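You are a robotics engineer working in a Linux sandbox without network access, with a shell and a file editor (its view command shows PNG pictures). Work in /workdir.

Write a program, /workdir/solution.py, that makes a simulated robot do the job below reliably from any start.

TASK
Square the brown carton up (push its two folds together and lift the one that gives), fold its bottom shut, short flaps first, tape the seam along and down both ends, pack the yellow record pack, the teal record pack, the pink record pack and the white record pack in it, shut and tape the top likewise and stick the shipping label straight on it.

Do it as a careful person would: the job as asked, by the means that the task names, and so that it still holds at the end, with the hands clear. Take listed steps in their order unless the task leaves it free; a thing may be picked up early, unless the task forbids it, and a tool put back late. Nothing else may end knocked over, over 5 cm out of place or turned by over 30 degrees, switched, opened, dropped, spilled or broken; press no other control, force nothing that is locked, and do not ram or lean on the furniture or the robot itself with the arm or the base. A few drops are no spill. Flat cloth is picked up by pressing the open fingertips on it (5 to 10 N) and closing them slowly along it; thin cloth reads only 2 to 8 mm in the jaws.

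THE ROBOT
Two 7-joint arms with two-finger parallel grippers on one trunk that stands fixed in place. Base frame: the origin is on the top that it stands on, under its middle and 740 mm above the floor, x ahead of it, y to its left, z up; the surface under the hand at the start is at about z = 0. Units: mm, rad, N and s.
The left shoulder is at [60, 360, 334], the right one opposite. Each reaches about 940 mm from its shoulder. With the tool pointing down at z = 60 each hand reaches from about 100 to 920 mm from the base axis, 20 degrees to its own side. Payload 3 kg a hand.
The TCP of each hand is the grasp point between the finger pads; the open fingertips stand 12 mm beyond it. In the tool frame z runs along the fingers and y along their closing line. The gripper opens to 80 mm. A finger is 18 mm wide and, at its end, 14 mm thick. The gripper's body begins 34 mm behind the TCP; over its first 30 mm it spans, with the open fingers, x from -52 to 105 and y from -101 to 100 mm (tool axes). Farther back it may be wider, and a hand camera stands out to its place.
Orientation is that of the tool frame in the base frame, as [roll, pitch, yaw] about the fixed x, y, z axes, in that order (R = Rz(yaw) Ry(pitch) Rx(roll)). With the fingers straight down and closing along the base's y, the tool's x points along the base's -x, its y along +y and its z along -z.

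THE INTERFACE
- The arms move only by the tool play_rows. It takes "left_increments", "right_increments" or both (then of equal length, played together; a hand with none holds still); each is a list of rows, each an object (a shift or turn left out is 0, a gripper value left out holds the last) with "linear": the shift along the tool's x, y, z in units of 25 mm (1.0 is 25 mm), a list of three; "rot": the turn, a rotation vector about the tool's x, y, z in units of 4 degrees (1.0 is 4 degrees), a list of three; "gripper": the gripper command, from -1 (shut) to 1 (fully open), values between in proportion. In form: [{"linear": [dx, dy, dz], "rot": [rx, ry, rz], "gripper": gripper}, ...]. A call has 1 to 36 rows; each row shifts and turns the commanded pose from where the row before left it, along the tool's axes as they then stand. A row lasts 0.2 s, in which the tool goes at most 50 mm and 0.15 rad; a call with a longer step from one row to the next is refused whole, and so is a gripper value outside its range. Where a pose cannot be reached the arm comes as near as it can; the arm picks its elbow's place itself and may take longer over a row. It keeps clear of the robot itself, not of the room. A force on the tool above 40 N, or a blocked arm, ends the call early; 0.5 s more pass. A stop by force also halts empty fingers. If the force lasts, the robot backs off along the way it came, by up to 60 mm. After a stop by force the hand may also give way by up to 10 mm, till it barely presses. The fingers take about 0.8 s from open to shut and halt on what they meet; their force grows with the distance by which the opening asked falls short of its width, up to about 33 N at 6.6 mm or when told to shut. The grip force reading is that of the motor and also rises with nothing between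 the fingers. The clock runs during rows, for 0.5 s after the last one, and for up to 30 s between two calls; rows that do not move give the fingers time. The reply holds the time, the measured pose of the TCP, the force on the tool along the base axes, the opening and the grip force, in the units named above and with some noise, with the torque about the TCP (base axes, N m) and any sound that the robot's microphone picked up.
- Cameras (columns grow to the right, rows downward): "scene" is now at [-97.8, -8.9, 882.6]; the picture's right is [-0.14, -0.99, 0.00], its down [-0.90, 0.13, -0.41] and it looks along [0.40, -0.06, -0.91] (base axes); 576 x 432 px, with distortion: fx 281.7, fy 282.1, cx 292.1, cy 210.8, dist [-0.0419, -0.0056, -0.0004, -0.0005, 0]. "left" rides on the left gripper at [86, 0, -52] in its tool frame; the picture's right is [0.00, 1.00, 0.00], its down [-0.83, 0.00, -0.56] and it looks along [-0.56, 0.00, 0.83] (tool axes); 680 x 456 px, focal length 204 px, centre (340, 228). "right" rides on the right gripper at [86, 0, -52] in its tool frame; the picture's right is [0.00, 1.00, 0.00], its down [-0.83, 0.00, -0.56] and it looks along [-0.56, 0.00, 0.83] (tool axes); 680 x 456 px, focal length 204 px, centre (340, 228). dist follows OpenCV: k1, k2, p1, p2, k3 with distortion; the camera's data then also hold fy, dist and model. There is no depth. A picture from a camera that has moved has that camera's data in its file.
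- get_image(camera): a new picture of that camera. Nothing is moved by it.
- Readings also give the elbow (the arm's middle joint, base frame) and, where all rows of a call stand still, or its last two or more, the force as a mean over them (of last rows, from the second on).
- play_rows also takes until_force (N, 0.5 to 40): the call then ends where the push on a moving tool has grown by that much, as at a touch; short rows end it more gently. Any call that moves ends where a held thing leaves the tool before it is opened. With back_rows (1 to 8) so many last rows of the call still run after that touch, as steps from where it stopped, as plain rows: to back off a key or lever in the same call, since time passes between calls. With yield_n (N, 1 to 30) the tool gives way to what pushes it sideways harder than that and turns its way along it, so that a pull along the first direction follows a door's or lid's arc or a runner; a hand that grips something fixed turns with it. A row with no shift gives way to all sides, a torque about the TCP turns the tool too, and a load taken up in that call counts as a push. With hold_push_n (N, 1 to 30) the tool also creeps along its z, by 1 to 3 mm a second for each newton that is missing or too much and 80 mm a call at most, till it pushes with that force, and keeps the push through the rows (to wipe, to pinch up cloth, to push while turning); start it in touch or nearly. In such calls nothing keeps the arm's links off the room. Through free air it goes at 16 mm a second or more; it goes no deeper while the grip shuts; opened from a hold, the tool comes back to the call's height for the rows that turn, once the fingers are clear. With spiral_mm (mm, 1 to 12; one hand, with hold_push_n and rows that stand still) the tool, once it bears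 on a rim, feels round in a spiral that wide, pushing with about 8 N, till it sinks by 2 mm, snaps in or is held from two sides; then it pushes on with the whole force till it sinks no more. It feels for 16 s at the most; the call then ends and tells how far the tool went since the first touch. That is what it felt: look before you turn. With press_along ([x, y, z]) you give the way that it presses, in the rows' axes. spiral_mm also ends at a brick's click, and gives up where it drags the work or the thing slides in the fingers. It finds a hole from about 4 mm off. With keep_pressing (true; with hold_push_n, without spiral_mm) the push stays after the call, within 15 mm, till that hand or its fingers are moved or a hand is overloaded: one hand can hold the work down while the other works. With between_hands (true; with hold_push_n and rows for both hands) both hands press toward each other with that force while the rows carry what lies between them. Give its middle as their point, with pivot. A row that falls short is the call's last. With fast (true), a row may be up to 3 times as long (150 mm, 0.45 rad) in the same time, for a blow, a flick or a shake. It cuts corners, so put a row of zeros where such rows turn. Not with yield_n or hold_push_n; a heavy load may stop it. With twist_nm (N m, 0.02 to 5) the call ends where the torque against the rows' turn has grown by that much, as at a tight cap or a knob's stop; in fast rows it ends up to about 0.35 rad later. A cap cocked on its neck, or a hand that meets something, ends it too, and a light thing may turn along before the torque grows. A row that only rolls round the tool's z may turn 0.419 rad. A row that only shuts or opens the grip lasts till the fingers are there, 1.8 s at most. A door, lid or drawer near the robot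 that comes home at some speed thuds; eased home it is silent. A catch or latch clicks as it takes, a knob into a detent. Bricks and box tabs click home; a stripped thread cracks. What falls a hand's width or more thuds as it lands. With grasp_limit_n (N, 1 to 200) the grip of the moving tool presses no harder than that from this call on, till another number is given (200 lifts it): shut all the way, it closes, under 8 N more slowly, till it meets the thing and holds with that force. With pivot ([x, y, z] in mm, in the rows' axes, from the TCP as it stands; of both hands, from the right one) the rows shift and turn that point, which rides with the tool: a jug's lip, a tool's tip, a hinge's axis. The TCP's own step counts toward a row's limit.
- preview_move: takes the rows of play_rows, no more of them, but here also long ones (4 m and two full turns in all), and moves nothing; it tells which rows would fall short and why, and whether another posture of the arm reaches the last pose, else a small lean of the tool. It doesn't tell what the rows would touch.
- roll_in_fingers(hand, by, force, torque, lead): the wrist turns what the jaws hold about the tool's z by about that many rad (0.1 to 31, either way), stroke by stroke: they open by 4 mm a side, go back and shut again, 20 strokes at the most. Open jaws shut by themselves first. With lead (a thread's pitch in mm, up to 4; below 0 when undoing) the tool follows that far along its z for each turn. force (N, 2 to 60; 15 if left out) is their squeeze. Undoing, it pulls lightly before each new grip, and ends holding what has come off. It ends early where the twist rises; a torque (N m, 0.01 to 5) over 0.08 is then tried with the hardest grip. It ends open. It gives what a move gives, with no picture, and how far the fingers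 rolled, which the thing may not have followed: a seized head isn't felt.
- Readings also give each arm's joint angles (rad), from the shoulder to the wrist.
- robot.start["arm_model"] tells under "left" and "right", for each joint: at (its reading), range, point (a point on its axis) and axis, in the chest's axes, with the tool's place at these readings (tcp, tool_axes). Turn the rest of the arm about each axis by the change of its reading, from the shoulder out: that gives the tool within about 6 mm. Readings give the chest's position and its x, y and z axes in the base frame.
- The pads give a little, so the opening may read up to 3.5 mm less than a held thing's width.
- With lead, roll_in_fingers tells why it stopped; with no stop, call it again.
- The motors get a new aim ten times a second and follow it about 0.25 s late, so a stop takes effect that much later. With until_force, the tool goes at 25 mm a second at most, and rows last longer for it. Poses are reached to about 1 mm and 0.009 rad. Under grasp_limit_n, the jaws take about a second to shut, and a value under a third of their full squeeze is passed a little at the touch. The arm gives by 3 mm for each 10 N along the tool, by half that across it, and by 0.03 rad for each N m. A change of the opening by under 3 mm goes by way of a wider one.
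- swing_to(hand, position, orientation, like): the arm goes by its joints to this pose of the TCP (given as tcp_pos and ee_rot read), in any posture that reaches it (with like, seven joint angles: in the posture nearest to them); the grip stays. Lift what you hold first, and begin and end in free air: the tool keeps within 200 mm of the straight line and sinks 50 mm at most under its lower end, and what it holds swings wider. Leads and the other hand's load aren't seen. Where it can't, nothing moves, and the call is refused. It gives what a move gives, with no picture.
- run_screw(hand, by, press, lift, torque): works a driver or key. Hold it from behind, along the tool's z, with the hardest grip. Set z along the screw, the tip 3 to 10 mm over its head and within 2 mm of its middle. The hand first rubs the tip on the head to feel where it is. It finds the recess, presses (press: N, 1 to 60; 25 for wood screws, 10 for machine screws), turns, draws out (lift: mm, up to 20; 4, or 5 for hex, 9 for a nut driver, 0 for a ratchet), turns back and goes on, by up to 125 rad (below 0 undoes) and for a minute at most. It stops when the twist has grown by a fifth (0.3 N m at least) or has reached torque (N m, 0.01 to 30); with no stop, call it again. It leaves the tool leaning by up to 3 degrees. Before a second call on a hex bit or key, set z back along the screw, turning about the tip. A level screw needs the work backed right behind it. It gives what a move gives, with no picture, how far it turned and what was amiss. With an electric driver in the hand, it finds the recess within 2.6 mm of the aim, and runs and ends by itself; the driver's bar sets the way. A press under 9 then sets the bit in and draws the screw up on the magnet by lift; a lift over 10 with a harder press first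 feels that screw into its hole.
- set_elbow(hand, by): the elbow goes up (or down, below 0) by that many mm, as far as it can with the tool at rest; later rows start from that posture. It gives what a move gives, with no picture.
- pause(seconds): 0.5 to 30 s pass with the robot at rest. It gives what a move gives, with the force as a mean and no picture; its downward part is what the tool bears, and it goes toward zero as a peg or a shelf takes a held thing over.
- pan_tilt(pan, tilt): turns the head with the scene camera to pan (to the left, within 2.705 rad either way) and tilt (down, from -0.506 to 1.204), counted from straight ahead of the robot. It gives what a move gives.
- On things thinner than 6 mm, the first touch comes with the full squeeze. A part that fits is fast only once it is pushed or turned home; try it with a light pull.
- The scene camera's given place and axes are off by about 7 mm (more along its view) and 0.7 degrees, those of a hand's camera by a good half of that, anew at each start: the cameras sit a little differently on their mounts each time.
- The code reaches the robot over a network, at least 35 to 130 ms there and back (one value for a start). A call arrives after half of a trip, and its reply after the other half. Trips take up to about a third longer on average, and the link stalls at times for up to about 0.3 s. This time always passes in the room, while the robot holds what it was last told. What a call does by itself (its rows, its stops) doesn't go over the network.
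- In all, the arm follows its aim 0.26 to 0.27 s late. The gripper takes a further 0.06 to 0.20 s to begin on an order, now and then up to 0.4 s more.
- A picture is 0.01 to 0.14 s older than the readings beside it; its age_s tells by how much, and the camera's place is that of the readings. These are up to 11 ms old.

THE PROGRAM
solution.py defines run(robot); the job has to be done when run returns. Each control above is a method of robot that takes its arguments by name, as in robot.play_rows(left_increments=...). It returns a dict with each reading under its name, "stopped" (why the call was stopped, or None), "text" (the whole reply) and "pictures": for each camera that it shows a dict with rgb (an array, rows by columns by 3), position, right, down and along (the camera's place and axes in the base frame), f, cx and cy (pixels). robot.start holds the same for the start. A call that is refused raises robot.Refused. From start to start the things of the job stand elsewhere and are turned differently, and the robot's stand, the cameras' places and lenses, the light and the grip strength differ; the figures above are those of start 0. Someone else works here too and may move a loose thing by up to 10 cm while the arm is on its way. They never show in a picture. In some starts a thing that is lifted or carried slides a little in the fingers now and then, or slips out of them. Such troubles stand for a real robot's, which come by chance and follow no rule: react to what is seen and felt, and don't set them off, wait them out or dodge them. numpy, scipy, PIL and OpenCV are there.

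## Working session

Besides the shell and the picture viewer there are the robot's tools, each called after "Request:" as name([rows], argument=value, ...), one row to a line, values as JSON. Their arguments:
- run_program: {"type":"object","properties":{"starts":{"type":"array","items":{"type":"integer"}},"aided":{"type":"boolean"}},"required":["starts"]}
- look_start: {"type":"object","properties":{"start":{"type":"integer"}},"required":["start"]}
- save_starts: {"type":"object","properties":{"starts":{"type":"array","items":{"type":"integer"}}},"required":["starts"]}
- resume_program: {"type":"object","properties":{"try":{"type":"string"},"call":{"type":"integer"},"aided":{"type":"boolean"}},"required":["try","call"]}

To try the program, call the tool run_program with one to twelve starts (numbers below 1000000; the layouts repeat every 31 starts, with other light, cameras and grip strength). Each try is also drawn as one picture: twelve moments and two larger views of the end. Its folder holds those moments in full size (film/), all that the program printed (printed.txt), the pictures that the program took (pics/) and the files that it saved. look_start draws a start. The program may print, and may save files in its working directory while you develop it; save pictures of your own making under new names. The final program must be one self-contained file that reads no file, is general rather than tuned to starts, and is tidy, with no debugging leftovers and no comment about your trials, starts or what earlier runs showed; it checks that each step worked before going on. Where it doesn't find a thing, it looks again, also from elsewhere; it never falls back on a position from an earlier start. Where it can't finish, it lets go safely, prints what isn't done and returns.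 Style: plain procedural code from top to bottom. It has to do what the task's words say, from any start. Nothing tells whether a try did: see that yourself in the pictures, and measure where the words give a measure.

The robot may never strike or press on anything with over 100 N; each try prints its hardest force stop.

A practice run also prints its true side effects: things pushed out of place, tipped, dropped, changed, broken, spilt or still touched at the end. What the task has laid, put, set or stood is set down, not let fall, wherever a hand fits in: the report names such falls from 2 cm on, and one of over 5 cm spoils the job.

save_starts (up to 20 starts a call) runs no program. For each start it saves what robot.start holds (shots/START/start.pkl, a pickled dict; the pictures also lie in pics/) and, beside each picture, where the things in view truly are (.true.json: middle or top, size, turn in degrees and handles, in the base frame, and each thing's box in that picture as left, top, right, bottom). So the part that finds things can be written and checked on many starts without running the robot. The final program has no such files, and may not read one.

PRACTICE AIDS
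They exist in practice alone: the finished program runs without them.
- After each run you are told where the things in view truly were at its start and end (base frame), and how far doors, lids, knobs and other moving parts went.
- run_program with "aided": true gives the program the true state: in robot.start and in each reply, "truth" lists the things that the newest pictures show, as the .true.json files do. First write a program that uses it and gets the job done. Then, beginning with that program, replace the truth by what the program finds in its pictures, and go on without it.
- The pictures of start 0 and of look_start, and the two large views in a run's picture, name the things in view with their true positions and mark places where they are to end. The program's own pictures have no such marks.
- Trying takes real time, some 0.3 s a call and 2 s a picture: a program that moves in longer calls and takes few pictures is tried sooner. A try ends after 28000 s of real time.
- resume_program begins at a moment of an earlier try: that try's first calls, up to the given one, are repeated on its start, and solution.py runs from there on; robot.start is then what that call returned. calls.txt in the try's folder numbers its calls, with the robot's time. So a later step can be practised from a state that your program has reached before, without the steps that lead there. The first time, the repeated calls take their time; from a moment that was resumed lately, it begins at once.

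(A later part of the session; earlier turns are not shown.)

```bash
cd /workdir; cat src/a_base.py src/c_truth.py src/z_dev.py; cat dev/mk.sh
```

```text
"""Squares the carton up, tapes its bottom, packs the four record packs, tapes its top and labels it.

Lengths are in mm and angles in degrees, but joint angles in rad.  A pose is a pair (position, axes),
and a way is a list of poses.
"""
import re

import cv2
import numpy as np
from scipy.spatial.transform import Rotation

L, R, SCENE = 'left', 'right', 'scene'
X, Y, Z = np.eye(3)
PACKS = ('yellow', 'teal', 'pink', 'white')

STATE = {}   # the robot, its newest readings and what has been measured
AIM = {}     # hand -> its commanded pose
LOAD = {}    # hand -> balls (x, y, z, radius in the tool frame) round what it carries
THINGS = {}  # name -> box round a thing that the arms have to keep clear of
HEARD = []   # sounds that the microphone has picked up


class Trouble(Exception):
    """A step did not work."""


class Slipped(Trouble):
    """What a hand held has left it."""


# ---------------------------------------------------------------- geometry

def vec(*numbers):
    return np.array(numbers, float)


def unit(v):
    return v / np.linalg.norm(v, axis=-1, keepdims=True)


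def length(v):
    return np.linalg.norm(v, axis=-1)


def sin(angle):
    return np.sin(np.radians(angle))


def cos(angle):
    return np.cos(np.radians(angle))


def rot(axis, angle):
    return Rotation.from_rotvec(np.multiply.outer(np.radians(angle), axis)).as_matrix()


def azimuth(v):
    return np.degrees(np.arctan2(v[1], v[0]))


def wrapped(angle, period=360):
    return (angle + period / 2) % period - period / 2


def frame(z, x):
    """Axes with this z, and with x as near to the given one as it can be."""
    z = unit(z)
    x = unit(x - z * (x @ z))
    return np.column_stack([x, np.cross(z, x), z])


def leaning(out, lean, camera):
    """Tool axes with the fingers down, the wrist leant toward out and the hand camera on the given side."""
    return frame(-Z * cos(lean) - out * sin(lean), camera)


def touching(point, normal, axes, opening=0):
    """The pose in which the fingertips, centred on the point, just touch the plane through it."""
    depth = 9 * abs(normal @ axes[:, 0]) + (opening / 2 + 14) * abs(normal @ axes[:, 1])
    return point - 12 * axes[:, 2] + depth * normal, axes


def viewing(eye, target, up):
    """The pose that puts the hand camera at eye, looking at the target."""
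    view = frame(target - eye, up)
    axes = view @ rot(Y, 34.3)
    return eye - axes @ vec(86, 0, -52), axes


def box(centre, size, axes=np.eye(3)):
    return dict(centre=vec(*centre), half=vec(*size) / 2, axes=axes)


def gap(centres, radii, block):
    """Distances from balls to a box."""
    d = np.abs((centres - block['centre']) @ block['axes']) - block['half']
    return length(np.maximum(d, 0)) + np.minimum(d.max(-1), 0) - radii


def apart(centres, radii, centres2, radii2):
    """The least distance between two sets of balls."""
    return (length(centres[..., :, None, :] - centres2[..., None, :, :]) - radii[:, None] - radii2).min((-1, -2))


def between(a, b, count):
    """So many poses, evenly spaced after a and ending with b."""
    turn = Rotation.from_matrix(a[1].T @ b[1]).as_rotvec()
    shares = np.arange(1, count + 1)[:, None] / count
    return list(zip(a[0] + shares * (b[0] - a[0]), a[1] @ Rotation.from_rotvec(shares * turn).as_matrix()))


def steps(a, b, stride, turn):
    """How many steps of at most stride mm and turn rad lead from pose a to pose b."""
    need = max(length(b[0] - a[0]) / stride, Rotation.from_matrix(a[1].T @ b[1]).magnitude() / turn)
    return max(1, int(np.ceil(need - 1e-6)))


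def in_step(ways, stride=24, turn=0.11):
    """The hands' ways cut into short steps that they take together."""
    fine = {hand: way[:1] for hand, way in ways.items()}
    for poses in list(zip(*ways.values()))[1:]:
        count = max(steps(fine[hand][-1], pose, stride, turn) for hand, pose in zip(ways, poses))
        for hand, pose in zip(ways, poses):
            fine[hand] += between(fine[hand][-1], pose, count)
    return fine


def both(poses):
    """A way for each hand, from a list of {hand: pose}."""
    return {hand: [pose[hand] for pose in poses] for hand in (L, R)}


def script(moves):
    """One way for each hand from a row of moves; a hand that a move leaves out holds still."""
    ways = {L: [], R: []}
    for move in moves:
        count = len(next(iter(move.values())))
        for hand in ways:
            ways[hand] += move.get(hand, ways[hand][-1:] * count)
    return ways


# ---------------------------------------------------------------- readings and straight moves

def other(hand):
    return L if hand == R else R


def measured(hand):
    now = STATE['readings']
    return vec(*now[hand + '_tcp_pos']), Rotation.from_euler('xyz', now[hand + '_ee_rot']).as_matrix()


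def force(hand):
    now = STATE['readings']
    return vec(*now.get(hand + '_mean force', now[hand + '_ft_force']))


def width(hand):
    return STATE['readings'][hand + '_width']


def joints(hand):
    return vec(*STATE['readings'][hand + '_joint angles'])


def command(name, **arguments):
    """Calls a control that moves the robot, and tells why it was stopped ('' if it was not)."""
    reply = STATE['readings'] = getattr(STATE['robot'], name)(**arguments)
    HEARD.extend(re.findall(r'\w+', reply.get('heard') or ''))
    stopped = reply['stopped'] or ''
    if stopped:
        AIM.update({hand: measured(hand) for hand in (L, R)})
    if 'left the tool' in stopped:
        raise Slipped('it slipped out of the fingers')
    return stopped


def rows(way, opening):
    result = []
    for (p, axes), (p2, axes2) in zip(way, way[1:]):
        turn = np.degrees(Rotation.from_matrix(axes.T @ axes2).as_rotvec())
        result.append({'linear': ((p2 - p) @ axes / 25).tolist(), 'rot': (turn / 4).tolist()})
        if opening is not None:
            result[-1]['gripper'] = opening / 40 - 1
    return result


def play(ways, grips=None, stride=45, turn=0.14, rest=0, retries=0, **options):
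    """Moves the hands together along their ways, and then holds still for rest rows.

    After a stop by force it creeps on past that place, so many times.
    """
    ways = in_step({hand: [AIM[hand]] + way + way[-1:] * rest for hand, way in ways.items()}, stride, turn)
    count = len(next(iter(ways.values())))
    for first in range(0, count - 1, 36):
        before = dict(AIM)
        part = {hand: way[first:first + 37] for hand, way in ways.items()}
        increments = {hand + '_increments': rows(way, (grips or {}).get(hand)) for hand, way in part.items()}
        stopped = command('play_rows', **increments, **options)
        if stopped and retries:
            row = re.search(r'row (\d+)', stopped)
            onward = min(first + (int(row[1]) - 1 if row else 36), count - 1)
            remaining = {hand: ways.get(hand, [before[hand]] * count)[onward:] for hand in (L, R)}
            play({hand: way[:3] for hand, way in remaining.items()}, grips, 1.5, turn, 0, retries - 1)
            return play({hand: way[3:] or way[-1:] for hand, way in remaining.items()},
                        grips, stride, turn, rest, retries - 1)
        if stopped:
            raise Trouble(stopped)
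        for hand, way in part.items():
            AIM[hand] = (measured(hand)[0], way[-1][1]) if 'hold_push_n' in options else way[-1]
        for hand, way in part.items():
            if any(key.startswith(hand + ' hand out of reach') for key in STATE['readings']):
                AIM[hand] = measured(hand)
                if steps(AIM[hand], way[-1], 12, 0.08) > 1:
                    raise Trouble('a pose is out of reach')


def go(hand, *poses, grip=None, **options):
    play({hand: list(poses) or [AIM[hand]]}, {hand: grip}, **options)


def moved(pose, shift):
    return pose[0] + shift, pose[1]


def shift(hand, by, **options):
    go(hand, moved(AIM[hand], by), **options)


def feel(shifts, newtons, stride=1.5):
    """Shifts the hands slowly until they meet something, and tells whether they did."""
    start = dict(AIM)
    ways = in_step({hand: [start[hand], moved(start[hand], by)] for hand, by in shifts.items()}, stride)
    stopped = command('play_rows', until_force=newtons,
                      **{hand + '_increments': rows(way, None) for hand, way in ways.items()})
    for hand, by in shifts.items():
        if not stopped:
            AIM[hand] = ways[hand][-1]
        elif "row's line" in stopped:
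            AIM[hand] = moved(start[hand], unit(by) * ((measured(hand)[0] - start[hand][0]) @ unit(by)))
    return bool(stopped)


def bear_down(hand, newtons, weight=0):
    """Raises or lowers the hand till it presses down with that force, and tells by how much it did."""
    start = AIM[hand][0]
    for _ in range(6):
        excess = force(hand)[2] + weight - newtons
        if abs(excess) < 1.5:
            return AIM[hand][0] - start
        shift(hand, Z * np.clip(excess / 2.5, -2.5, 2.5), stride=1.3, rest=3, retries=1)
    raise Trouble('the carton is not where the hand should press on it')


def slide(hand, pose, newtons, stride):
    """Slides the fingertips, pressed down with that force, to the pose's place on what they touch."""
    for _ in range(4):
        height = AIM[hand][0][2] + (AIM[hand][1] - pose[1])[2] @ vec(9 * np.sign(-pose[1][2, 0]), 0, 12)
        try:
            return go(hand, (vec(*pose[0][:2], height), pose[1]), stride=stride, turn=0.05, rest=2,
                      hold_push_n=newtons, press_along=unit(-(AIM[hand][1] + pose[1])[2]).tolist())
        except Trouble:
            continue
    raise Trouble('the fingertips do not slide on')


def settle(*hands):
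    """Takes out what is left between the commanded poses and the measured ones."""
    ways = {hand: [AIM[hand]] for hand in hands}
    AIM.update({hand: measured(hand) for hand in hands})
    play(ways)


def look(*cameras):
    DEV['now'] = {}; out = []
    for c in cameras: out.append(dev_look(c)); DEV['now'].update(DEV['fresh'])
    return out
def tr(n): return DEV['truth'][n]
def t_box(n, size): return box(tr(n)['centre'], size, rot(Z, tr(n)['yaw']))
def near_(a, b): return length(a[0] - b[0]) < 25 and a[1] @ b[1] > cos(10)
def see_start():
    t = tr('leaflet'); c = vec(*t['centre']); Q = rot(Z, t['yaw'])
    THINGS['leaflet'] = box(c, (420, 6, 320), Q @ rot(X, -35)); STATE['table'] = vec(*DEV.get('table', (c[0] + 110, c[1] - 640)), 0); THINGS['wall'] = box(STATE['table'] + vec(50, 650, 300), (100, 3000, 1500))
    STATE['corner'] = c + Q @ vec(-210, -96.5, -c[2]); STATE['corner'][1] += max(0, 190 * Q[1, 1])
    for n in PACKS: THINGS[n] = t_box(n + ' record pack', (184, 32, 184))
    see_label(0)
def see_table(p): see_gun(0); see_flat(0)
def see_pack(n, p):
    if DEV.get('fake'): return True
    old = THINGS[n]; b = t_box(n + ' record pack', (184, 32, 184))
    if tr(n + ' record pack')['tilt'] > 10: raise Trouble('fallen')
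    if b['axes'][:, 0] @ old['axes'][:, 0] < 0: b['axes'] = rot(Z, 180) @ b['axes']
    THINGS[n] = b
    return near_((b['centre'], b['axes'][:, 0]), (old['centre'], old['axes'][:, 0]))
def see_gun(p):
    b = t_box('red tape gun', (306, 126, 58)); old = THINGS.get('gun', b); THINGS['gun'] = b; b['half'] = vec(153, 63, 15)
    return near_((b['centre'], b['axes'][:, 0]), (old['centre'], old['axes'][:, 0]))
def put(k, new):
    old = STATE.get(k, new); STATE[k] = new; return near_(old, new)
def see_label(p):
    t = tr('shipping label'); c = vec(*t['centre']); Q = rot(Z, t['yaw'])
    THINGS['feeder'] = box(c + Q @ vec(0, 26, -37.5), (120, 118, 75), Q)
    return put('label', (c, -Q @ Y))
def see_flat(p):
    if DEV.get('fake') and 'flat' in STATE: return True
    t = tr('brown carton inside'); u = rot(Z, t['yaw']) @ X
    r = put('flat', (vec(*t['top'][:2], 0) + 96.5 * np.cross(Z, u) - 105 * u, u)); log('    flat', STATE['flat'][0], t['yaw']); return r
def see_lying(p):
    if DEV.get('fake'): return True
    t = tr('brown carton'); u = rot(Z, t['yaw']) @ X; th = 180 - tr('brown carton back wall')['now']; log('    lying', t['centre'], t['yaw'], th)
    if th < 65: raise Trouble('not square')
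    return put('lying', (vec(*t['centre'][:2], 94) + 90 * cos(th) * u, u))
def see_upright(p, *flaps):
    if DEV.get('fake'): return True
    r = true_upright(DEV['now'], STATE['rim'][0][2])
    if r is None: log('    upright unseen'); return True
    log('    upright', r[0], round(azimuth(r[1]), 1)); return put('rim', r)
def in_hand(n):
    p, Q = measured(R); t = tr(n); return (vec(*t['centre']) - p) @ Q, t['tilt'], n in DEV['fresh']
def see_held_pack(n):
    look(R)
    if not DEV.get('fake'): log('    held', n, *in_hand(n + ' record pack'))
    return PACK_GRIP
def see_held_gun():
    look(R)
    if not DEV.get('fake'): h = in_hand('red tape gun'); log('    held gun', h[0] + GUN_GRIP[0] @ GUN_GRIP[1], *h[1:])
    return GUN_GRIP
def see_laid_label(p):
    t = tr('shipping label'); log('    label', vec(*t['centre']) - STATE['rim'][0], t['yaw'], t['tilt'], t['foot_top_z'], 'shipping label' in DEV['fresh'])




import sys, pickle, traceback, time
np.set_printoptions(precision=1, suppress=True, linewidth=200)
DEV = dict(n=0, truth={}, fresh={}, was={})
def log(*a):
    with open('log.txt', 'a') as f: print(*a, file=f)
def where():
    out = []; f = sys._getframe(1)
    while f:
        n = f.f_code.co_name
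        if f.f_globals.get('DEV') is DEV and n not in ('where', 'command', 'play', 'go', 'shift', 'run', 'look', 'dev_look', 'swing', 'take_best', 'travel', '<genexpr>', '<listcomp>', '<module>', 'part', 'wrapper', 'attempt'):
            out.append(n + ('.' + f.f_locals['name'] if isinstance(f.f_locals.get('name'), str) and n in ('shut', 'stick_label', 'park', 'stow') else ''))
        f = f.f_back
    return '/'.join(out[::-1])
def keep(r):
    DEV['n'] += 1; DEV['fresh'] = {t['name']: t for t in r.get('truth', [])}; DEV['truth'].update(DEV['fresh']); out = []
    for n, t in sorted(DEV['fresh'].items()):
        if 'now' in t:
            if abs(t['now'] - DEV['was'].get(n, 0)) > 2.5: DEV['was'][n] = t['now']; out.append('%s=%.0f' % (''.join(w[0] for w in n.split()[2:]).replace('tf', 'T').replace('bf', 'B'), t['now']))
        elif n in ('brown carton inside', 'leaflet', 'label feeder') or n.split()[0] in THINGS or n.split()[-1] in THINGS:
            c = vec(*t.get('centre', t.get('top')), 2 * t['yaw'])
            if np.abs(c - DEV['was'].setdefault(n, c)).max() > 3: DEV['was'][n] = c; out.append('%s(%d,%d,%d y%d)' % ('box' if 'carton' in n else n.split()[0].upper(), *c[:3], t['yaw']))
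    return ' '.join(out)
def true_upright(T, z):
    s = 1 if z < 250 else -1; A = []; B = []
    for side, o, d in (('front', s, 91.5), ('back', -s, 91.5), ('left', 1j, 107), ('right', -1j, 107)):
        for part in (' wall', ' top flap', ' bottom flap'):
            t = T.get(('brown carton ' + side + part).replace(' front wall', ''))
            if t: A.append(o * (d - (0 if part == ' wall' else 45 * sin(t['now'])))); B.append(complex(*t['centre'][:2]))
    A, B = np.array(A), np.array(B)
    if len(A) < 2 or A.std() < 35: return
    w = np.sum((B - B.mean()) * (A - A.mean()).conj()); w /= abs(w); c = B.mean() - w * A.mean(); u = -1j * w
    return vec(c.real, c.imag, z), vec(u.real, u.imag, 0)
def dev_look(c):
    r = STATE['robot'].get_image(camera=c); s = keep(r); pic = r['pictures'][c]
    if s: log('#%d look' % DEV['n'], s)
    if pic and DEV['truth']: pickle.dump(dict(cam=c, tag=where(), pic=dict(pic, rgb=cv2.imencode('.png', pic['rgb'])[1]), truth=DEV['fresh'], known=DEV['truth'], things=THINGS, state={k: v for k, v in STATE.items() if k not in ('robot', 'readings')}, r={k: v for k, v in STATE['readings'].items() if k not in ('pictures', 'truth')}), open('rec_%03d.pkl' % DEV['n'], 'wb'))
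    return pic
KNOWN = ['stops so far', 'stopped', 'text', 'time_s', 'chest position', 'chest axes', 'head pan, tilt', 'truth', 'pictures'] + [h + k for h in (L, R) for k in ('_tcp_pos', '_ee_rot', '_ft_force', '_wrist_torque', '_width', '_grasp_force', '_joint angles', '_elbow', '_mean force')]
_command = command
def command(name, **a):
    try: return _command(name, **a)
    except STATE['robot'].Refused as e: log('  REFUSED', where(), e); a = None; raise
    finally:
        if a:
            r = STATE['readings']; s = keep(r)
            hs = [h for h in (L, R) if h + '_increments' in a]
            extra = {k[:70]: str(r[k])[:40] for k in r if k not in KNOWN and 'allow' not in k and not k.startswith('stopped')}
            stop = r['stopped'] and ('touch' if "row's line" in r['stopped'] else 'STOP ' + r['stopped'][:110])
            if name == 'swing_to' and np.abs(joints(a['hand']) - a['like']).max() > .25: extra['MISSED'] = (joints(a['hand']) - a['like']).round(1).tolist()
            if hs or extra or stop or s:
                log('#%d %d %s' % (DEV['n'], r['time_s'], where()), *['%s(%.0f,%.0f,%.0f) F(%d,%d,%d) w%.0f' % (h[0], *measured(h)[0], *force(h).round(), width(h)) for h in hs], s, stop or '', extra or '')
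_take_best = take_best
def take_best(options, work):
    c = min(o[0] for o in options)
    if c > .5: log('  COST %.2f' % c, where())
    return _take_best(options, work)
_run = run
def print(*a, file=None, _p=print):
    _p(*a, file=file)
    if not file: log('PRINT', *a)
def run(robot):
    keep(robot.start); DEV['n'] = 0
    try: _run(robot)
    except Exception: log(traceback.format_exc()[-900:])
    look(L, R, SCENE); log('END cpu %.0f' % time.process_time())
#!/bin/bash
# mk.sh truth|see|final [extra file]
cd /workdir/src
case $1 in truth) cat a_base.py b_arm.py c_truth.py d_job.py z_dev.py $2;; see) cat a_base.py b_arm.py c_see.py d_job.py z_dev.py $2;; final) cat a_base.py b_arm.py c_see.py d_job.py;; esac > ../solution.py
python3 -m py_compile ../solution.py && wc -l ../solution.py
```

```bash
cd /workdir; cat src/b_arm.py; ps aux | grep -v grep | grep python | head; ls -la /tmp/all0.txt
```

```text
# ---------------------------------------------------------------- the arms: postures and swings

LOWEST = vec(-2.862, -1.728, -2.862, 0.105, -2.862, -0.576, -3.648)
HIGHEST = vec(2.862, 1.728, 2.862, 3.037, 2.862, 3.124, 2.077)
EASY = vec(0, 0, 0, 2.3, 0, 1.2, -0.8)
ASIDE = {L: vec(-2.1, 0.25, 0.7, 1.9, -0.2, 1.1, -0.6), R: vec(0.15, -0.3, -1.6, 2.1, -0.3, 1.1, -0.6)}
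SHOULDER = {L: vec(60, 360, 334), R: vec(60, -360, 334)}
SIGN = {L: -1, R: 1}
UPPER_ARM, FOREARM, WRIST = vec(82.5, 0, 316), vec(-82.5, 0, 384), vec(-88, 0, 207)
FIXED = [box((0, 0, 450), (50, 50, 900)), box((0, 0, 25), (110, 110, 50)), box((0, 0, 75), (190, 46, 30)),
         box((300, -150, -20), (900, 1600, 40))]  # the head's post, its foot, its bracket and the table


def ball_rows(*strings):
    """Balls (link, x, y, z, radius) from strings of them (link, first centre, last centre, radius, count)."""
    return np.array([(link, *centre, radius) for link, first, last, radius, count in strings
                     for centre in np.linspace(first, last, count)])


BODY = ball_rows(
    (6, (0, 47, 3), (0, 56, -30), 9, 3), (6, (0, -47, 3), (0, -56, -30), 9, 3),
    (6, (0, -82, -54), (0, 82, -54), 21, 7), (6, (0, -80, -90), (0, 80, -90), 22, 5), (6, (0, 0, -85), 0, 32, 1),
    (6, (-36, 0, -65), 0, 21, 1), (6, (93, 0, -66), 0, 20, 1), (6, (60, 0, -87), 0, 8, 1),
    (6, (-45, 45, -138), 0, 24, 1), (6, (0, 0, -135), (0, 0, -255), 46, 4),
    (4, (0, -5, 0), (0, 75, 0), 50, 3), (4, (0, 85, -50), (0, 60, -160), 32, 3),
    (4, (0, 0, -200), (0, 0, -310), 56, 3), (3, (0, -55, 0), (0, 55, 0), 58, 3),
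    (2, (0, 0, 250), (0, 0, 90), 58, 3), (0, (0, -65, 0), (0, 65, 0), 60, 3), (0, (0, 0, -100), (0, 0, -300), 62, 4))
AT_PALM, AT_WRIST, AT_FOREARM, AT_UPPER_ARM, AT_SHOULDER, AT_BASE = 6, 27, 30, 39, 42, 45  # where parts begin in BODY


def about_z(angle):
    c, s, o = np.cos(angle), np.sin(angle), np.zeros_like(angle)
    return np.stack([c, -s, o, s, c, o, o, o, o + 1], -1).reshape(np.shape(angle) + (3, 3))


def about_y(angle):
    c, s, o = np.cos(angle), np.sin(angle), np.zeros_like(angle)
    return np.stack([c, o, s, o, o + 1, o, -s, o, c], -1).reshape(np.shape(angle) + (3, 3))


def links(hand, q):
    """Origins and axes of the seven links in the postures q; the last link is the tool."""
    axes = [np.eye(3)]
    for k in range(7):
        axes.append(axes[-1] @ (about_y(q[..., k]) if k % 2 else about_z(SIGN[hand] * q[..., k])))
    elbow = SHOULDER[hand] + axes[3] @ UPPER_ARM
    wrist = elbow + axes[4] @ FOREARM
    shoulder = np.broadcast_to(SHOULDER[hand], elbow.shape)
    origins = [shoulder, shoulder, shoulder, elbow, wrist, wrist, wrist + axes[6] @ WRIST]
    return np.stack(origins, -2), np.stack(axes[1:], -3)


def tool(hand, q):
    origins, axes = links(hand, q)
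    return origins[..., 6, :], axes[..., 6, :, :]


def balls(hand, q, body=BODY):
    origins, axes = links(hand, q)
    k = body[:, 0].astype(int)
    return origins[..., k, :] + (axes[..., k, :, :] @ body[:, 1:4, None])[..., 0], body[:, 4]


def postures(hand, pose):
    """Postures, all somewhat different, that put the tool in this pose."""
    q7 = np.linspace(LOWEST[6], HIGHEST[6], 230)
    flange = pose[1] @ about_z(-SIGN[hand] * q7)
    back = np.einsum('nji,nj->ni', flange, SHOULDER[hand] - pose[0] + flange @ WRIST)
    a, b = length(UPPER_ARM), length(FOREARM)
    found = []
    with np.errstate(invalid='ignore'):
        q4 = np.arccos((length(back) ** 2 - a * a - b * b) / (2 * a * b)) + np.arccos(UPPER_ARM @ FOREARM / (a * b))
        folded = -FOREARM - about_y(-q4) @ UPPER_ARM
        for wrist_side in (1, -1):
            q6 = wrist_side * np.arccos(folded[:, 2] / length(back[:, ::2])) - np.arctan2(back[:, 0], back[:, 2])
            q6 = wrapped(q6 - 1.3, 2 * np.pi) + 1.3
            turned = np.einsum('nij,nj->ni', about_y(q6), back)
            q5 = wrapped(np.arctan2(0, folded[:, 0]) - np.arctan2(turned[:, 1], turned[:, 0]), 2 * np.pi)
            upper = flange @ about_y(-q6) @ about_z(-q5) @ about_y(-q4)
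            for side in (1, -1):
                q1 = np.arctan2(side * upper[:, 1, 2], side * upper[:, 0, 2])
                q2 = side * np.arccos(np.clip(upper[:, 2, 2], -1, 1))
                q3 = np.arctan2(side * upper[:, 2, 1], -side * upper[:, 2, 0])
                found.append(np.stack([SIGN[hand] * q1, q2, SIGN[hand] * q3, q4, SIGN[hand] * q5, q6, q7], 1))
    found = np.vstack(found)
    kept = np.empty((0, 7))
    for q in found[((found > LOWEST + 0.02) & (found < HIGHEST - 0.02)).all(1)]:
        if (np.abs(kept - q).max(1) > 0.12).all():
            kept = np.vstack([kept, q])
    return kept


def trace(hand, starts, way):
    """The postures (step, start, joint) through which the arm follows the way, moving its joints the least."""
    result = [np.atleast_2d(starts)]
    for p, wanted in in_step({hand: way}, 25, 0.12)[hand][1:]:
        q = result[-1]
        for _ in range(3):
            origins, axes = links(hand, q)
            spins = np.where(np.arange(7)[:, None] % 2, axes[..., 1], SIGN[hand] * axes[..., 2])
            jacobian = np.concatenate([np.cross(spins, origins[:, 6:] - origins) / 1000, spins], -1)
            error = np.hstack([(p - origins[:, 6]) / 1000, np.cross(axes[:, 6], wanted, axis=-2).sum(-1) / 2])
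            normal = jacobian.swapaxes(1, 2) @ jacobian + 1e-5 * np.eye(6)
            q = q + (jacobian @ np.linalg.solve(normal, error[..., None]))[..., 0]
        result.append(q)
    return np.array(result)


def room():
    return FIXED + list(THINGS.values())


def strain(hand, traced, work=(), alone=False):
    """For each start of a trace, how near it comes to joint limits and to things (1 is about touching).

    The hand and wrist may enter the boxes in work.  If alone, the other arm counts only with its base.
    """
    slack = np.minimum(traced - LOWEST, HIGHEST - traced).min((0, 2)).clip(-1)
    slack[np.abs(np.diff(traced, axis=0, prepend=traced[:1])).max((0, 2)) > 0.5] = -1
    c, r = balls(hand, traced)
    c2, r2 = balls(other(hand), joints(other(hand)), BODY[AT_BASE if alone else AT_PALM:])

    def nearest(first, last, blocks):
        return [gap(c[..., first:last, :], r[first:last], block).min((0, 2)) for block in blocks]

    def from_mate(first, last):
        return [apart(c[..., first:last, :], r[first:last], c2, r2).min(0)]

    palm = np.min(nearest(AT_PALM, AT_WRIST, room()) + from_mate(AT_PALM, AT_WRIST), 0)
    arm = np.min(nearest(AT_WRIST, AT_BASE, room()) + from_mate(AT_WRIST, AT_BASE)
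                 + nearest(AT_FOREARM + 3, AT_BASE, work), 0)
    own = apart(c[..., :AT_FOREARM, :], r[:AT_FOREARM], c[..., AT_UPPER_ARM:, :], r[AT_UPPER_ARM:]).min(0)
    inward = (SIGN[hand] * (links(hand, traced)[0][..., 3, 1] - SHOULDER[hand][1])).max(0)
    stretch = 0.55 - traced[..., 3].min(0).clip(0)
    return (np.exp(-palm / 3) + np.exp(-slack / 0.04) + np.exp(-arm / 12) + np.exp(-own / 12) + np.exp(stretch / 0.08)
            + ((inward - 60).clip(0) / 400) ** 2 + 0.03 * length(traced[0] - EASY))


def ranked(hand, way, work=(), alone=False):
    """(strain, posture) for the postures in which the way can be begun, the best one first."""
    starts = postures(hand, way[0])
    if not len(starts):
        return [(np.inf, None)]
    costs = strain(hand, trace(hand, starts, way), work, alone) + 0.02 * length(starts - joints(hand))
    costs += 0.2 * (np.abs(starts[:, 1]) < 0.15)  # with the upper arm upright, a swing leaves its turn to chance
    return [(costs[k], starts[k]) for k in np.argsort(costs)]


def clearance(hand, q, blocks):
    """How much room the arm and its load have in the postures q."""
    load = np.insert(LOAD.get(hand, np.empty((0, 4))), 0, 6, axis=1)
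    c, r = balls(hand, q, np.vstack([load, BODY]))
    near, far, end = (len(load) + k for k in (AT_FOREARM, AT_UPPER_ARM, AT_SHOULDER))
    gaps = [gap(c[..., :end, :], r[:end], block).min(-1) for block in blocks]
    gaps.append(apart(c[..., :end, :], r[:end], *balls(other(hand), joints(other(hand)))) - 30)
    gaps.append(apart(c[..., :near, :], r[:near], c[..., far:, :], r[far:]) - 15)
    return np.min(gaps + [100 * q[..., 3] - 40], 0)


def route(hand, goal, blocks, seed):
    """Postures from the present one to the goal, with free straight moves of the joints between them."""
    start = joints(hand)
    ends = clearance(hand, np.array([start, goal]), blocks) - 3
    random = np.random.default_rng(seed)

    def reach(a, b):
        q = np.linspace(a, b, int(np.abs(b - a).max() / 0.07) + 2)
        need = np.minimum(ends[0] + 25 * length(q - start), ends[1] + 25 * length(q - goal)).clip(max=35)
        for k in range(0, len(q), 12):
            tight = clearance(hand, q[k:k + 12], blocks) < need[k:k + 12]
            if tight.any():
                return q[:k + np.argmax(tight)], False
        return q, True

    def shortened(path):
        short = [start]
        while len(path) > 1:
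            path = path[next(k for k in range(len(path) - 1, 0, -1) if k == 1 or reach(path[0], path[k])[1]):]
            short.append(path[0])
        return short

    def grow(tree, q):
        branch = min(tree, key=lambda path: np.sum((path[-1] - q) ** 2))
        free, arrived = reach(branch[-1], q)
        tree += [branch + [k] for k in (free if arrived else free[:-2])[:0:-8][::-1]]
        return arrived

    if reach(start, goal)[1]:
        return [start, goal]
    trees, found = [[[start]], [[goal]]], []
    for k in range(500):
        scatter = random.normal(0, min(0.3 + k / 60, 1.1), 7)
        grow(trees[k % 2], np.clip(start + (goal - start) * random.uniform() + scatter, LOWEST + 0.2, HIGHEST - 0.2))
        if grow(trees[1 - k % 2], trees[k % 2][-1][-1]):
            found.append(shortened(trees[0][-1] + trees[1][-1][-2::-1]))
            trees = [[[start]], [[goal]]]
        if found and k + 10 * len(found) > 50:
            break
    if not found:
        raise Trouble('there is no free way for the %s arm' % hand)
    path = min(found, key=lambda path: length(np.diff(path, axis=0)).sum())
    for share in (1, 0.5, 0.3):
        for k in range(1, len(path) - 1):
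            for joint in np.eye(7):
                q = path[k] + share * joint * ((path[k - 1] + path[k + 1]) / 2 - path[k])
                if reach(q, path[k - 1])[1] and reach(q, path[k + 1])[1]:
                    path[k] = q
    return shortened(path)


def legs(hand, a, b):
    """The move from posture a to b, cut into swings in which the tool keeps near to a straight line."""
    p = tool(hand, np.linspace(a, b, 20))[0]
    if length(p - np.linspace(p[0], p[-1], 20)).max() < 160 and p[:, 2].min() > min(p[0, 2], p[-1, 2]) - 35:
        return [b]
    return legs(hand, a, (a + b) / 2) + legs(hand, (a + b) / 2, b)


def swing(hand, q, blocks, halvings=2):
    """Swings the arm into a posture and tells whether it got there.  A refused swing is halved, or done by rows."""
    pose = tool(hand, q)
    try:
        stopped = command('swing_to', hand=hand, position=pose[0].tolist(), like=q.tolist(),
                          orientation=Rotation.from_matrix(pose[1]).as_euler('xyz').tolist())
    except STATE['robot'].Refused:
        way = list(zip(*tool(hand, np.linspace(joints(hand), q, 6))))
        traced = trace(hand, joints(hand), way)[:, 0]
        free = clearance(hand, traced, blocks)
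        within = np.all((traced > LOWEST + 0.02) & (traced < HIGHEST - 0.02))
        if not (within and np.abs(traced[-1] - q).max() < 0.25 and free.min() > min(25, free[0] - 5, free[-1] - 5)):
            halves = (joints(hand) + q) / 2, q
            return halvings > 0 and all(swing(hand, half, blocks, halvings - 1) for half in halves)
        go(hand, *way[1:], stride=30, turn=0.1)
    else:
        if stopped:
            raise Trouble(stopped)
        AIM[hand] = pose if steps(pose, measured(hand), 6, 0.04) == 1 else measured(hand)
    return np.abs(joints(hand) - q).max() < 0.3


def travel(hand, goal, work=()):
    """Takes the arm to a posture, round everything that is in the way."""
    blocks = room() + list(work)
    if np.abs(joints(hand) - goal).max() < 0.02:
        return
    for seed in range(3):
        path = route(hand, goal, blocks, seed)
        if all(swing(hand, q, blocks) for a, b in zip(path, path[1:]) for q in legs(hand, a, b)):
            return
    raise Trouble('the %s arm does not get into its posture' % hand)


def take_best(options, work):
    """Travels to the best of the options (strain, {hand: posture}, result) that can be reached; gives its result."""
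    failed = []
    for cost, goals, result in sorted(options, key=lambda option: option[0]):
        if cost > 4 or len(failed) > 2:
            break
        if any(np.abs(goals[hand] - q).max() < 0.6 for hand, q in failed):
            continue
        try:
            for hand in sorted(goals, key=lambda hand: clearance(hand, goals[hand], []) < 10):
                travel(hand, goals[hand], work)
            return result
        except Slipped:
            raise
        except Trouble:
            failed.append((hand, goals[hand]))
    raise Trouble('no posture of the arms reaches there')


def hop(hand, *ways, work=(), alone=False):
    """Takes the arm to the beginning of the way that it can follow best, and tells which one that is."""
    return take_best([(cost, {hand: q}, k) for k, way in enumerate(ways)
                      for cost, q in ranked(hand, way, work, alone)], work)


def hop_both(ways, work=()):
    """Takes both arms to the beginnings of their ways, in postures in which they keep clear of each other."""
    ways = in_step(ways)
    starts, costs, bodies = {}, {}, {}
    for hand in (L, R):
        good = ranked(hand, ways[hand], work, alone=True)
        if good[0][1] is None:
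            raise Trouble('the %s arm does not reach there' % hand)
        good = good[:max(4, sum(cost < good[0][0] + 0.3 for cost, _ in good))]
        costs[hand], starts[hand] = zip(*good[::len(good) // 20 + 1])
        bodies[hand] = balls(hand, trace(hand, np.array(starts[hand]), ways[hand])[::2], BODY[AT_PALM:AT_SHOULDER])
    options = []
    for a, left in enumerate(starts[L]):
        gaps = apart(bodies[L][0][:, a, None], bodies[L][1], *bodies[R]).min(0)
        options += [(costs[L][a] + costs[R][b] + np.exp(-gaps[b] / 10), {L: left, R: right}, None)
                    for b, right in enumerate(starts[R])]
    take_best(options, work)


-rw-r--r-- 1 agent agent 0 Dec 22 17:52 /tmp/all0.txt
```

```bash
cd /workdir; sed -n 1,360p src/d_job.py
```

```text
# ---------------------------------------------------------------- making room

PACK_BALLS = np.array([(x, 0, z, 24) for x in (-74, -25, 25, 74) for z in (10, 60, 110, 154)])


def survey():
    """Finds everything on the table."""
    see_start()
    travel(L, ASIDE[L])
    hop(R, [viewing(vec(320, -170, 420), vec(300, -170, 0), -X)])
    middle = look(R)
    hop(R, [viewing(vec(300, -640, 400), vec(230, -620, 0), -X)])
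    see_table(middle + look(R, SCENE))


def over_pack(pack, up=0):
    x = pack['axes'][:, 0]
    return vec(*pack['centre'][:2], 172 + up), frame(-Z, x * np.sign(x @ (SHOULDER[R] - pack['centre'])))


def lift(hand, way, thinnest, thickest):
    """Shuts the fingers, lifts the thing along the way and tells whether it is still between them."""
    go(hand, grip=0, retries=1)
    if thinnest < width(hand) < thickest:
        try:
            go(hand, *way, stride=25)
        except Slipped:
            return False
    return thinnest < width(hand) < thickest


def take_pack(name, plan, work=()):
    """Grips a pack and gives the rest of its way.  plan(pack) lists the ways that it may go, from above it on."""
    for _ in range(4):
        k = hop(R, *plan(THINGS[name]), work=work)
        if not see_pack(name, look(R)):
            continue
        go(R, moved(plan(THINGS[name])[k][1], 40 * Z), grip=48, rest=1)
        if see_pack(name, look(R)):
            way = plan(THINGS[name])[k]
            go(R, moved(way[1], 32 * Z), way[1], stride=16)
            go(R, grip=0)
            if 24 < width(R) < 37:
                del THINGS[name]
                LOAD[R] = PACK_BALLS
                return way[2:]
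            go(R, grip=48)
        shift(R, 70 * Z)
    raise Trouble('the %s pack cannot be gripped' % name)


def free_spot(name):
    """A place on the right of the table where a pack can stand out of the way."""
    foot = np.array([(u, 0, 40) for u in range(-80, 81, 20)])
    grid = np.array([(x, y, 0) for x in range(-130, -600, -4) for y in range(30, 360, 5)])
    spots = STATE['table'] + grid
    for yaw in (90, 0, 60, 120, 30, 150):
        axes = rot(Z, yaw)
        free = (grid[:, 1] >= 30 + 50 * sin(yaw)) & (length((spots - SHOULDER[R])[:, :2]) > 360)
        for thing in THINGS.keys() - {name}:
            free &= gap(spots[:, None] + foot @ axes.T, 16, THINGS[thing]).min(1) > (27 if thing in PACKS else 15)
        if free.any():
            return box(spots[free][np.argmax(spots[free] @ vec(1, -1.5, 0))] + 92 * Z, (184, 32, 184), axes)
    raise Trouble('there is no free place for the %s pack' % name)


def park(name):
    """Stands a pack aside, because the carton needs its place."""
    passing = vec(400, -120, 400), frame(-Z, rot(Z, -120) @ X)

    def plan(pack):
        high = moved(over_pack(pack, 220), max(290 - pack['centre'][0], 0) * X)
        return [[over_pack(pack, 110), over_pack(pack), over_pack(pack, 20), high, passing]]

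    def cost(way):
        return strain(R, trace(R, joints(R), [AIM[R]] + way))[0]

    goal = free_spot(name)
    go(R, *take_pack(name, plan))
    spot, axes = over_pack(goal)
    spin = (azimuth(axes[:, 0]) - azimuth(passing[1][:, 0])) % 180
    halfway = vec(min(430, STATE['corner'][0]), -480, 425)
    ways = [[(p, rot(Z, share * angle) @ passing[1]) for p, share in ((halfway, 0.5), (spot + 250 * Z, 1),
                                                                       (spot + 22 * Z, 1))]
            for angle in (spin - 180, spin)]
    if min(map(cost, ways)) > 0.2:
        command('set_elbow', hand=R, by=400)
    go(R, *min(ways, key=cost))
    see_held_pack(name)
    if not feel({R: -28 * Z}, 4):
        raise Trouble('the %s pack does not meet the table' % name)
    let_go(R, 44)
    THINGS[name] = goal
    shift(R, 70 * Z)


def let_go(hand, opening):
    go(hand, grip=opening, rest=2)
    LOAD.pop(hand, None)


# ---------------------------------------------------------------- squaring the carton up

def squaring_place():
    """Where the flat carton's left fold is to lie, left of the leaflet, and the direction to its right fold."""
    return vec(min(385, STATE['table'][0] - 232), STATE['corner'][1] + 470, 0), -Y


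def dragging(fold, u):
    """The way of the left hand that drags the flat carton round the leaflet to the squaring place."""
    goal, u2 = squaring_place()
    ahead = np.cross(Z, u2)
    spin = wrapped(azimuth(u2) - azimuth(u))
    middle, end = fold + 195 * u, goal + 195 * u2
    half = 197 * (cos(spin) + abs(sin(spin)))
    first, second = middle, end
    if (middle - end) @ u2 > 45:
        first, second = (p + ahead * min(0, (STATE['corner'] - p) @ ahead - reach - 10)
                         for p, reach in ((middle - (half - 150) * u2, half), (end, 200)))
    way = []
    for p, angle in ((middle, 0), (first, 0), ((2 * first + second) / 3, spin / 2), ((first + 2 * second) / 3, spin),
                     (second, spin), (end, spin)):
        along = rot(Z, angle) @ u
        p = p - 110 * along + 80 * np.cross(Z, along)
        axes = rot(along, -np.clip((450 - p[0]) / 3.5, 0, 40)) @ frame(-Z, np.cross(along, Z))
        axes = rot(np.cross(along, Z), 2) @ axes
        way.append((p + 12 * Z - axes @ vec(-9, 0, 12), axes))
    return [moved(way[0], 80 * Z)] + way


def drag():
    """Drags the flat carton to where both hands can get at its folds."""
    goal, u2 = squaring_place()
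    for _ in range(5):
        see_flat(look(SCENE))
        fold, u = STATE['flat']
        if np.abs(fold + 195 * u - goal - 195 * u2).max() < 22 and u @ u2 > cos(8):
            return
        hop(L, dragging(fold, u))
        if not see_flat(look(L, SCENE)):
            continue
        way = dragging(*STATE['flat'])
        go(L, moved(way[1], 8 * Z), grip=80)
        if not feel({L: -13 * Z}, 3):
            raise Trouble('the flat carton is not under the hand')
        for pose in way[1:]:
            slide(L, pose, 11, 25)
        shift(L, 100 * Z)
        STATE['flat'] = goal, u2
        travel(L, ASIDE[L])
    raise Trouble('the flat carton does not follow the hand')


def at_folds(crease, u, angle, push, rise=0, tilt=None):
    """Hand poses with a fingertip's edge in each fold of the carton, opened by angle about its lower crease."""
    tilt = np.interp(angle, (12, 40, 134), (0, 18, 62)) if tilt is None else tilt
    poses = {}
    for hand, side, wall, slope, spare in ((L, -u, 210, tilt, 8), (R, u, 180, angle - tilt, 12)):
        axes = leaning(side, min(angle - slope + spare * max(0, 1 - angle / 90), 45, 24 + 1.6 * slope), side)
        tip = crease + wall * (cos(slope) * side + sin(slope) * Z) - push * side + rise * Z
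        poses[hand] = tip - axes @ vec(-9, 0, 11.8), axes
    return poses


def square():
    """Pushes the folds together, lifts the right one, and bends the carton past square since it springs back."""
    def bending(squeeze):
        return ([(angle, np.interp(angle, (10, 35, 90, 134), (squeeze, 2.5, 1.5, -2)))
                 for angle in (2, 4, 7, 10, 13, 17, 22, 28, 35, 45, 55, 65, 78, 90, 102, 114, 125, 134)]
                + [(angle, 0, 0, tilt) for angle, tilt in ((118, 52), (104, 40), (94, 28), (90, 17), (86, 7))])

    def ways(stages):
        return both([{hand: moved(pose, bias[hand]) for hand, pose in at_folds(crease, u, *stage).items()}
                     for stage in stages])

    bias = {L: 0 * Z, R: 0 * Z}
    stayed = False
    for _ in range(4):
        fold, u = STATE['flat']
        crease = fold + 210 * u + 20 * np.cross(Z, u) + 4 * Z
        if stayed:
            break
        near_flaps = box(fold + 170 * u + 150 * np.cross(u, Z) + 160 * Z, (340, 100, 340), rot(Z, azimuth(u)))
        hop_both(ways([(2, -12, 60), (2, -12)] + bending(7)), [near_flaps])
        stayed = see_flat(look(L, R, SCENE))
    play(ways([(2, -12, 12)]), {L: 0, R: 0})
    settle(L, R)
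    play(ways([(2, -9)]), stride=4, rest=2)
    bias = {hand: (AIM[hand][0] - measured(hand)[0]) * Z for hand in (L, R)}
    if not feel({L: 20 * u, R: -20 * u}, 5):
        raise Trouble('the hands do not meet the folds')
    for hand, pose in at_folds(crease, u, 2, 0).items():
        bias[hand] += u * ((AIM[hand][0] - pose[0]) @ u)
    play(ways([(2, -2), (2, 7)]), stride=2, rest=2)
    stages = bending(7 + np.clip((25 - (force(R) - force(L)) @ u / 2) / 2.8, -2, 4))
    play(ways(stages[:7]), stride=4, turn=0.05)
    play(ways(stages[7:18]), stride=10, turn=0.05, rest=18)
    play(ways(stages[18:]), stride=10, turn=0.05)
    play({L: [moved(AIM[L], -12 * u - 8 * Z)], R: [moved(AIM[R], 15 * u + 5 * Z)]}, stride=3)
    play({L: [moved(AIM[L], -70 * u + 60 * Z)], R: [moved(AIM[R], 60 * u + 20 * Z)]}, {L: 80, R: 80})
    STATE['lying'] = fold + 114 * u + 94 * Z, u
    see_lying(look(L, R, SCENE))


# ---------------------------------------------------------------- carrying the carton between both hands

def at_walls(centre, u, roll, lean, half):
    """Hand poses with the open fingertips on the two end walls, the cameras rolled about u from straight up."""
    x = rot(u, roll) @ Z
    return {hand: touching(centre + half * out, out, frame(-out * cos(lean) - x * sin(lean), x))
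            for hand, out in ((L, -u), (R, u))}


def turning_place():
    return vec(min(370, STATE['table'][0] - 235), STATE['corner'][1] + 135, 0), -Y


def working_place():
    return vec(min(310, STATE['corner'][0] - 112), 50, 0), -Y


def carton(flaps, wide=190):
    """A box round the upright carton, with flaps that stand so high."""
    rim, u = STATE['rim']
    return box((*rim[:2], (rim[2] + flaps) / 2), (220, wide, rim[2] + flaps), rot(Z, azimuth(u)))


def carry(plan, see):
    """Takes the carton by its end walls and sets it down elsewhere.

    plan() gives a box round it and the stages (centre, direction, roll, lean) of its way.
    """
    def ways(stages, half):
        return [at_walls(*stage, half) for stage in stages]

    for _ in range(3):
        block, stages = plan()
        hop_both(both(ways([(stages[0][0] + 25 * Z, *stages[0][1:])], 165) + ways(stages[:1], 128)
                      + ways(stages, 109) + ways(stages[-1:], 150)), [block])
        if see(look(L, R, SCENE)):
            break
    stages = plan()[1]
    play(both(ways(stages[:1], 128)), {L: 80, R: 80}, stride=20, rest=1)
    for half in (106, 104, 102):
        play(both(ways(stages[:1], half)), stride=3, rest=2)
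        if (force(R) - force(L)) @ stages[0][1] / 2 > 5:
            break
    else:
        raise Trouble('the carton is not between the hands')
    play(both(ways(stages[1:-1], half)), stride=25, turn=0.08, rest=2)
    if (force(R) - force(L)) @ stages[-1][1] / 2 < 2:
        raise Trouble('the carton has left the hands')
    play(both(ways(stages[-1:], half)), stride=3, rest=1)
    play(both(ways(stages[-1:], 150)), stride=8)


def stand_up():
    """Stands the squared carton on its top flaps at the working place."""
    spot, w = turning_place()
    goal, end = working_place()
    end = rot(Z, 4) @ end

    def plan():
        centre, u = STATE['lying']
        stages = [(centre, u, 40, 0), (centre + 12 * Z, u, 40, 0)]
        stages += [(spot + (197 * sin(a) + 94 * cos(a) + 12) * Z, w, 40 - a, 0) for a in range(0, 91, 15)]
        stages += [(p, end, -50, 24) for p in (vec(goal[0], spot[1], 209), goal + 209 * Z, goal + 196 * Z)]
        return box(centre, (230, 394, 188), rot(Z, azimuth(u))), stages

    carry(plan, see_lying)
    STATE['rim'] = goal + 297 * Z, end


def turn_over():
    """Stands the carton on its taped bottom."""
    spot, w = turning_place()
    goal, end = working_place()

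    def plan():
        rim, u = STATE['rim']
        stages = [(rim - 123 * Z, u, 90, -15), (rim - 108 * Z, u, 90, -15), (vec(rim[0], spot[1], 220), w, 90, -15)]
        stages += [(spot + 220 * Z, w, roll, 0) for roll in range(90, -91, -30)]
        stages += [(p, end, -90, 15) for p in (vec(goal[0], spot[1], 160), goal + 137 * Z, goal + 124 * Z)]
        return carton(2), stages

    carry(plan, lambda pictures: see_upright(pictures, 90, 90, 90))
    STATE['rim'] = goal + 208 * Z, end


# ---------------------------------------------------------------- folding flaps
# rim is the middle between the long flaps' hinges and u runs along them, to the right.
# A flap's angle is 0 where it stands upright and 90 where it is shut.

def on_flap(hinge, out, angle, radius, off):
    """A point over a flap's outer face, and the face's normal."""
    normal = out * cos(angle) + Z * sin(angle)
    return hinge + radius * (Z * cos(angle) - out * sin(angle)) + (2 + off) * normal, normal


def at_short_flaps(rim, u, angle, off=0, radius=59):
    far = np.cross(Z, u)
    return {hand: touching(*on_flap(rim + 107 * out - 12 * far - 4 * Z, out, angle, radius - angle / 12, off),
                           rot(Z, 33 * SIGN[hand]) @ leaning(out, 43, -far)) for hand, out in ((L, -u), (R, u))}


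def on_short_flaps(rim, u, up):
    far = np.cross(Z, u)
    return touching(rim - 68 * far + (up - 2) * Z, Z, leaning(far, 17, -far), 80)


def from_the_right(u, angle=0):
    splayed = min(angle, 0) / 70
    return rot(Z, 25 + 25 * splayed) @ leaning(u, 60 + 5 * splayed, u) @ rot(Z, 15 * splayed)


def at_far_flap(rim, u, angle, off=0, up=0):
    far = np.cross(Z, u)
    hinge = rim + 91.5 * far + 81 * u + up * Z
    return touching(*on_flap(hinge, far, angle, 77 - abs(angle) / 7, off), from_the_right(u, angle))


def behind_wall(rim, u, off=0, up=0):
    far = np.cross(Z, u)
    return touching(rim + (93.5 + off) * far + 70 * u + (up - 20) * Z, far, from_the_right(u))


def at_near_flap(rim, u, angle, off=0, up=0):
    near = np.cross(u, Z)
    axes = leaning(near, max(angle, 0) / 6, near)
    hinge = rim + 91.5 * near + (-20 if top_up(rim) else 48) * u
    if angle >= 0:
        point = on_flap(hinge, near, angle, 72, off)[0]
    else:
        point = on_flap(hinge, near, angle, 92, 0)[0] - 20 * Z + off * near
    return point + up * Z - axes @ vec(-9, 0, 12), axes


def astride(rim, u, angle, off=0, up=0):
    """The left hand's fingers on either side of the seam, one of them on the near flap at this angle."""
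    near = np.cross(u, Z)
    out = rot(Z, 45) @ near
    axes = leaning(out, 25, out)
    point = on_flap(rim + 91.5 * near - 38 * u, near, angle, 60, off)[0]
    return point + up * Z - axes @ vec(np.interp(angle, (50, 70), (-9, 9)), 40, 12), axes


def beside_seam(rim, u, up):
    near = np.cross(u, Z)
    return touching(rim + 80 * near + (2 + up) * Z, Z, leaning(near, 16, near))


def top_up(rim):
    return bool(rim[2] < 250)


def shutting(rim, u):
    """The moves that shut the four upper flaps, creasing each of them, and leave the left hand on them."""
    first, last = (-70, 94) if top_up(rim) else (0, 98)
    fold = sorted({*range(first, 81, 10), 84, 86, 88, 90, *(range(12, 30, 1) if top_up(rim) else ())})
    return dict(
```

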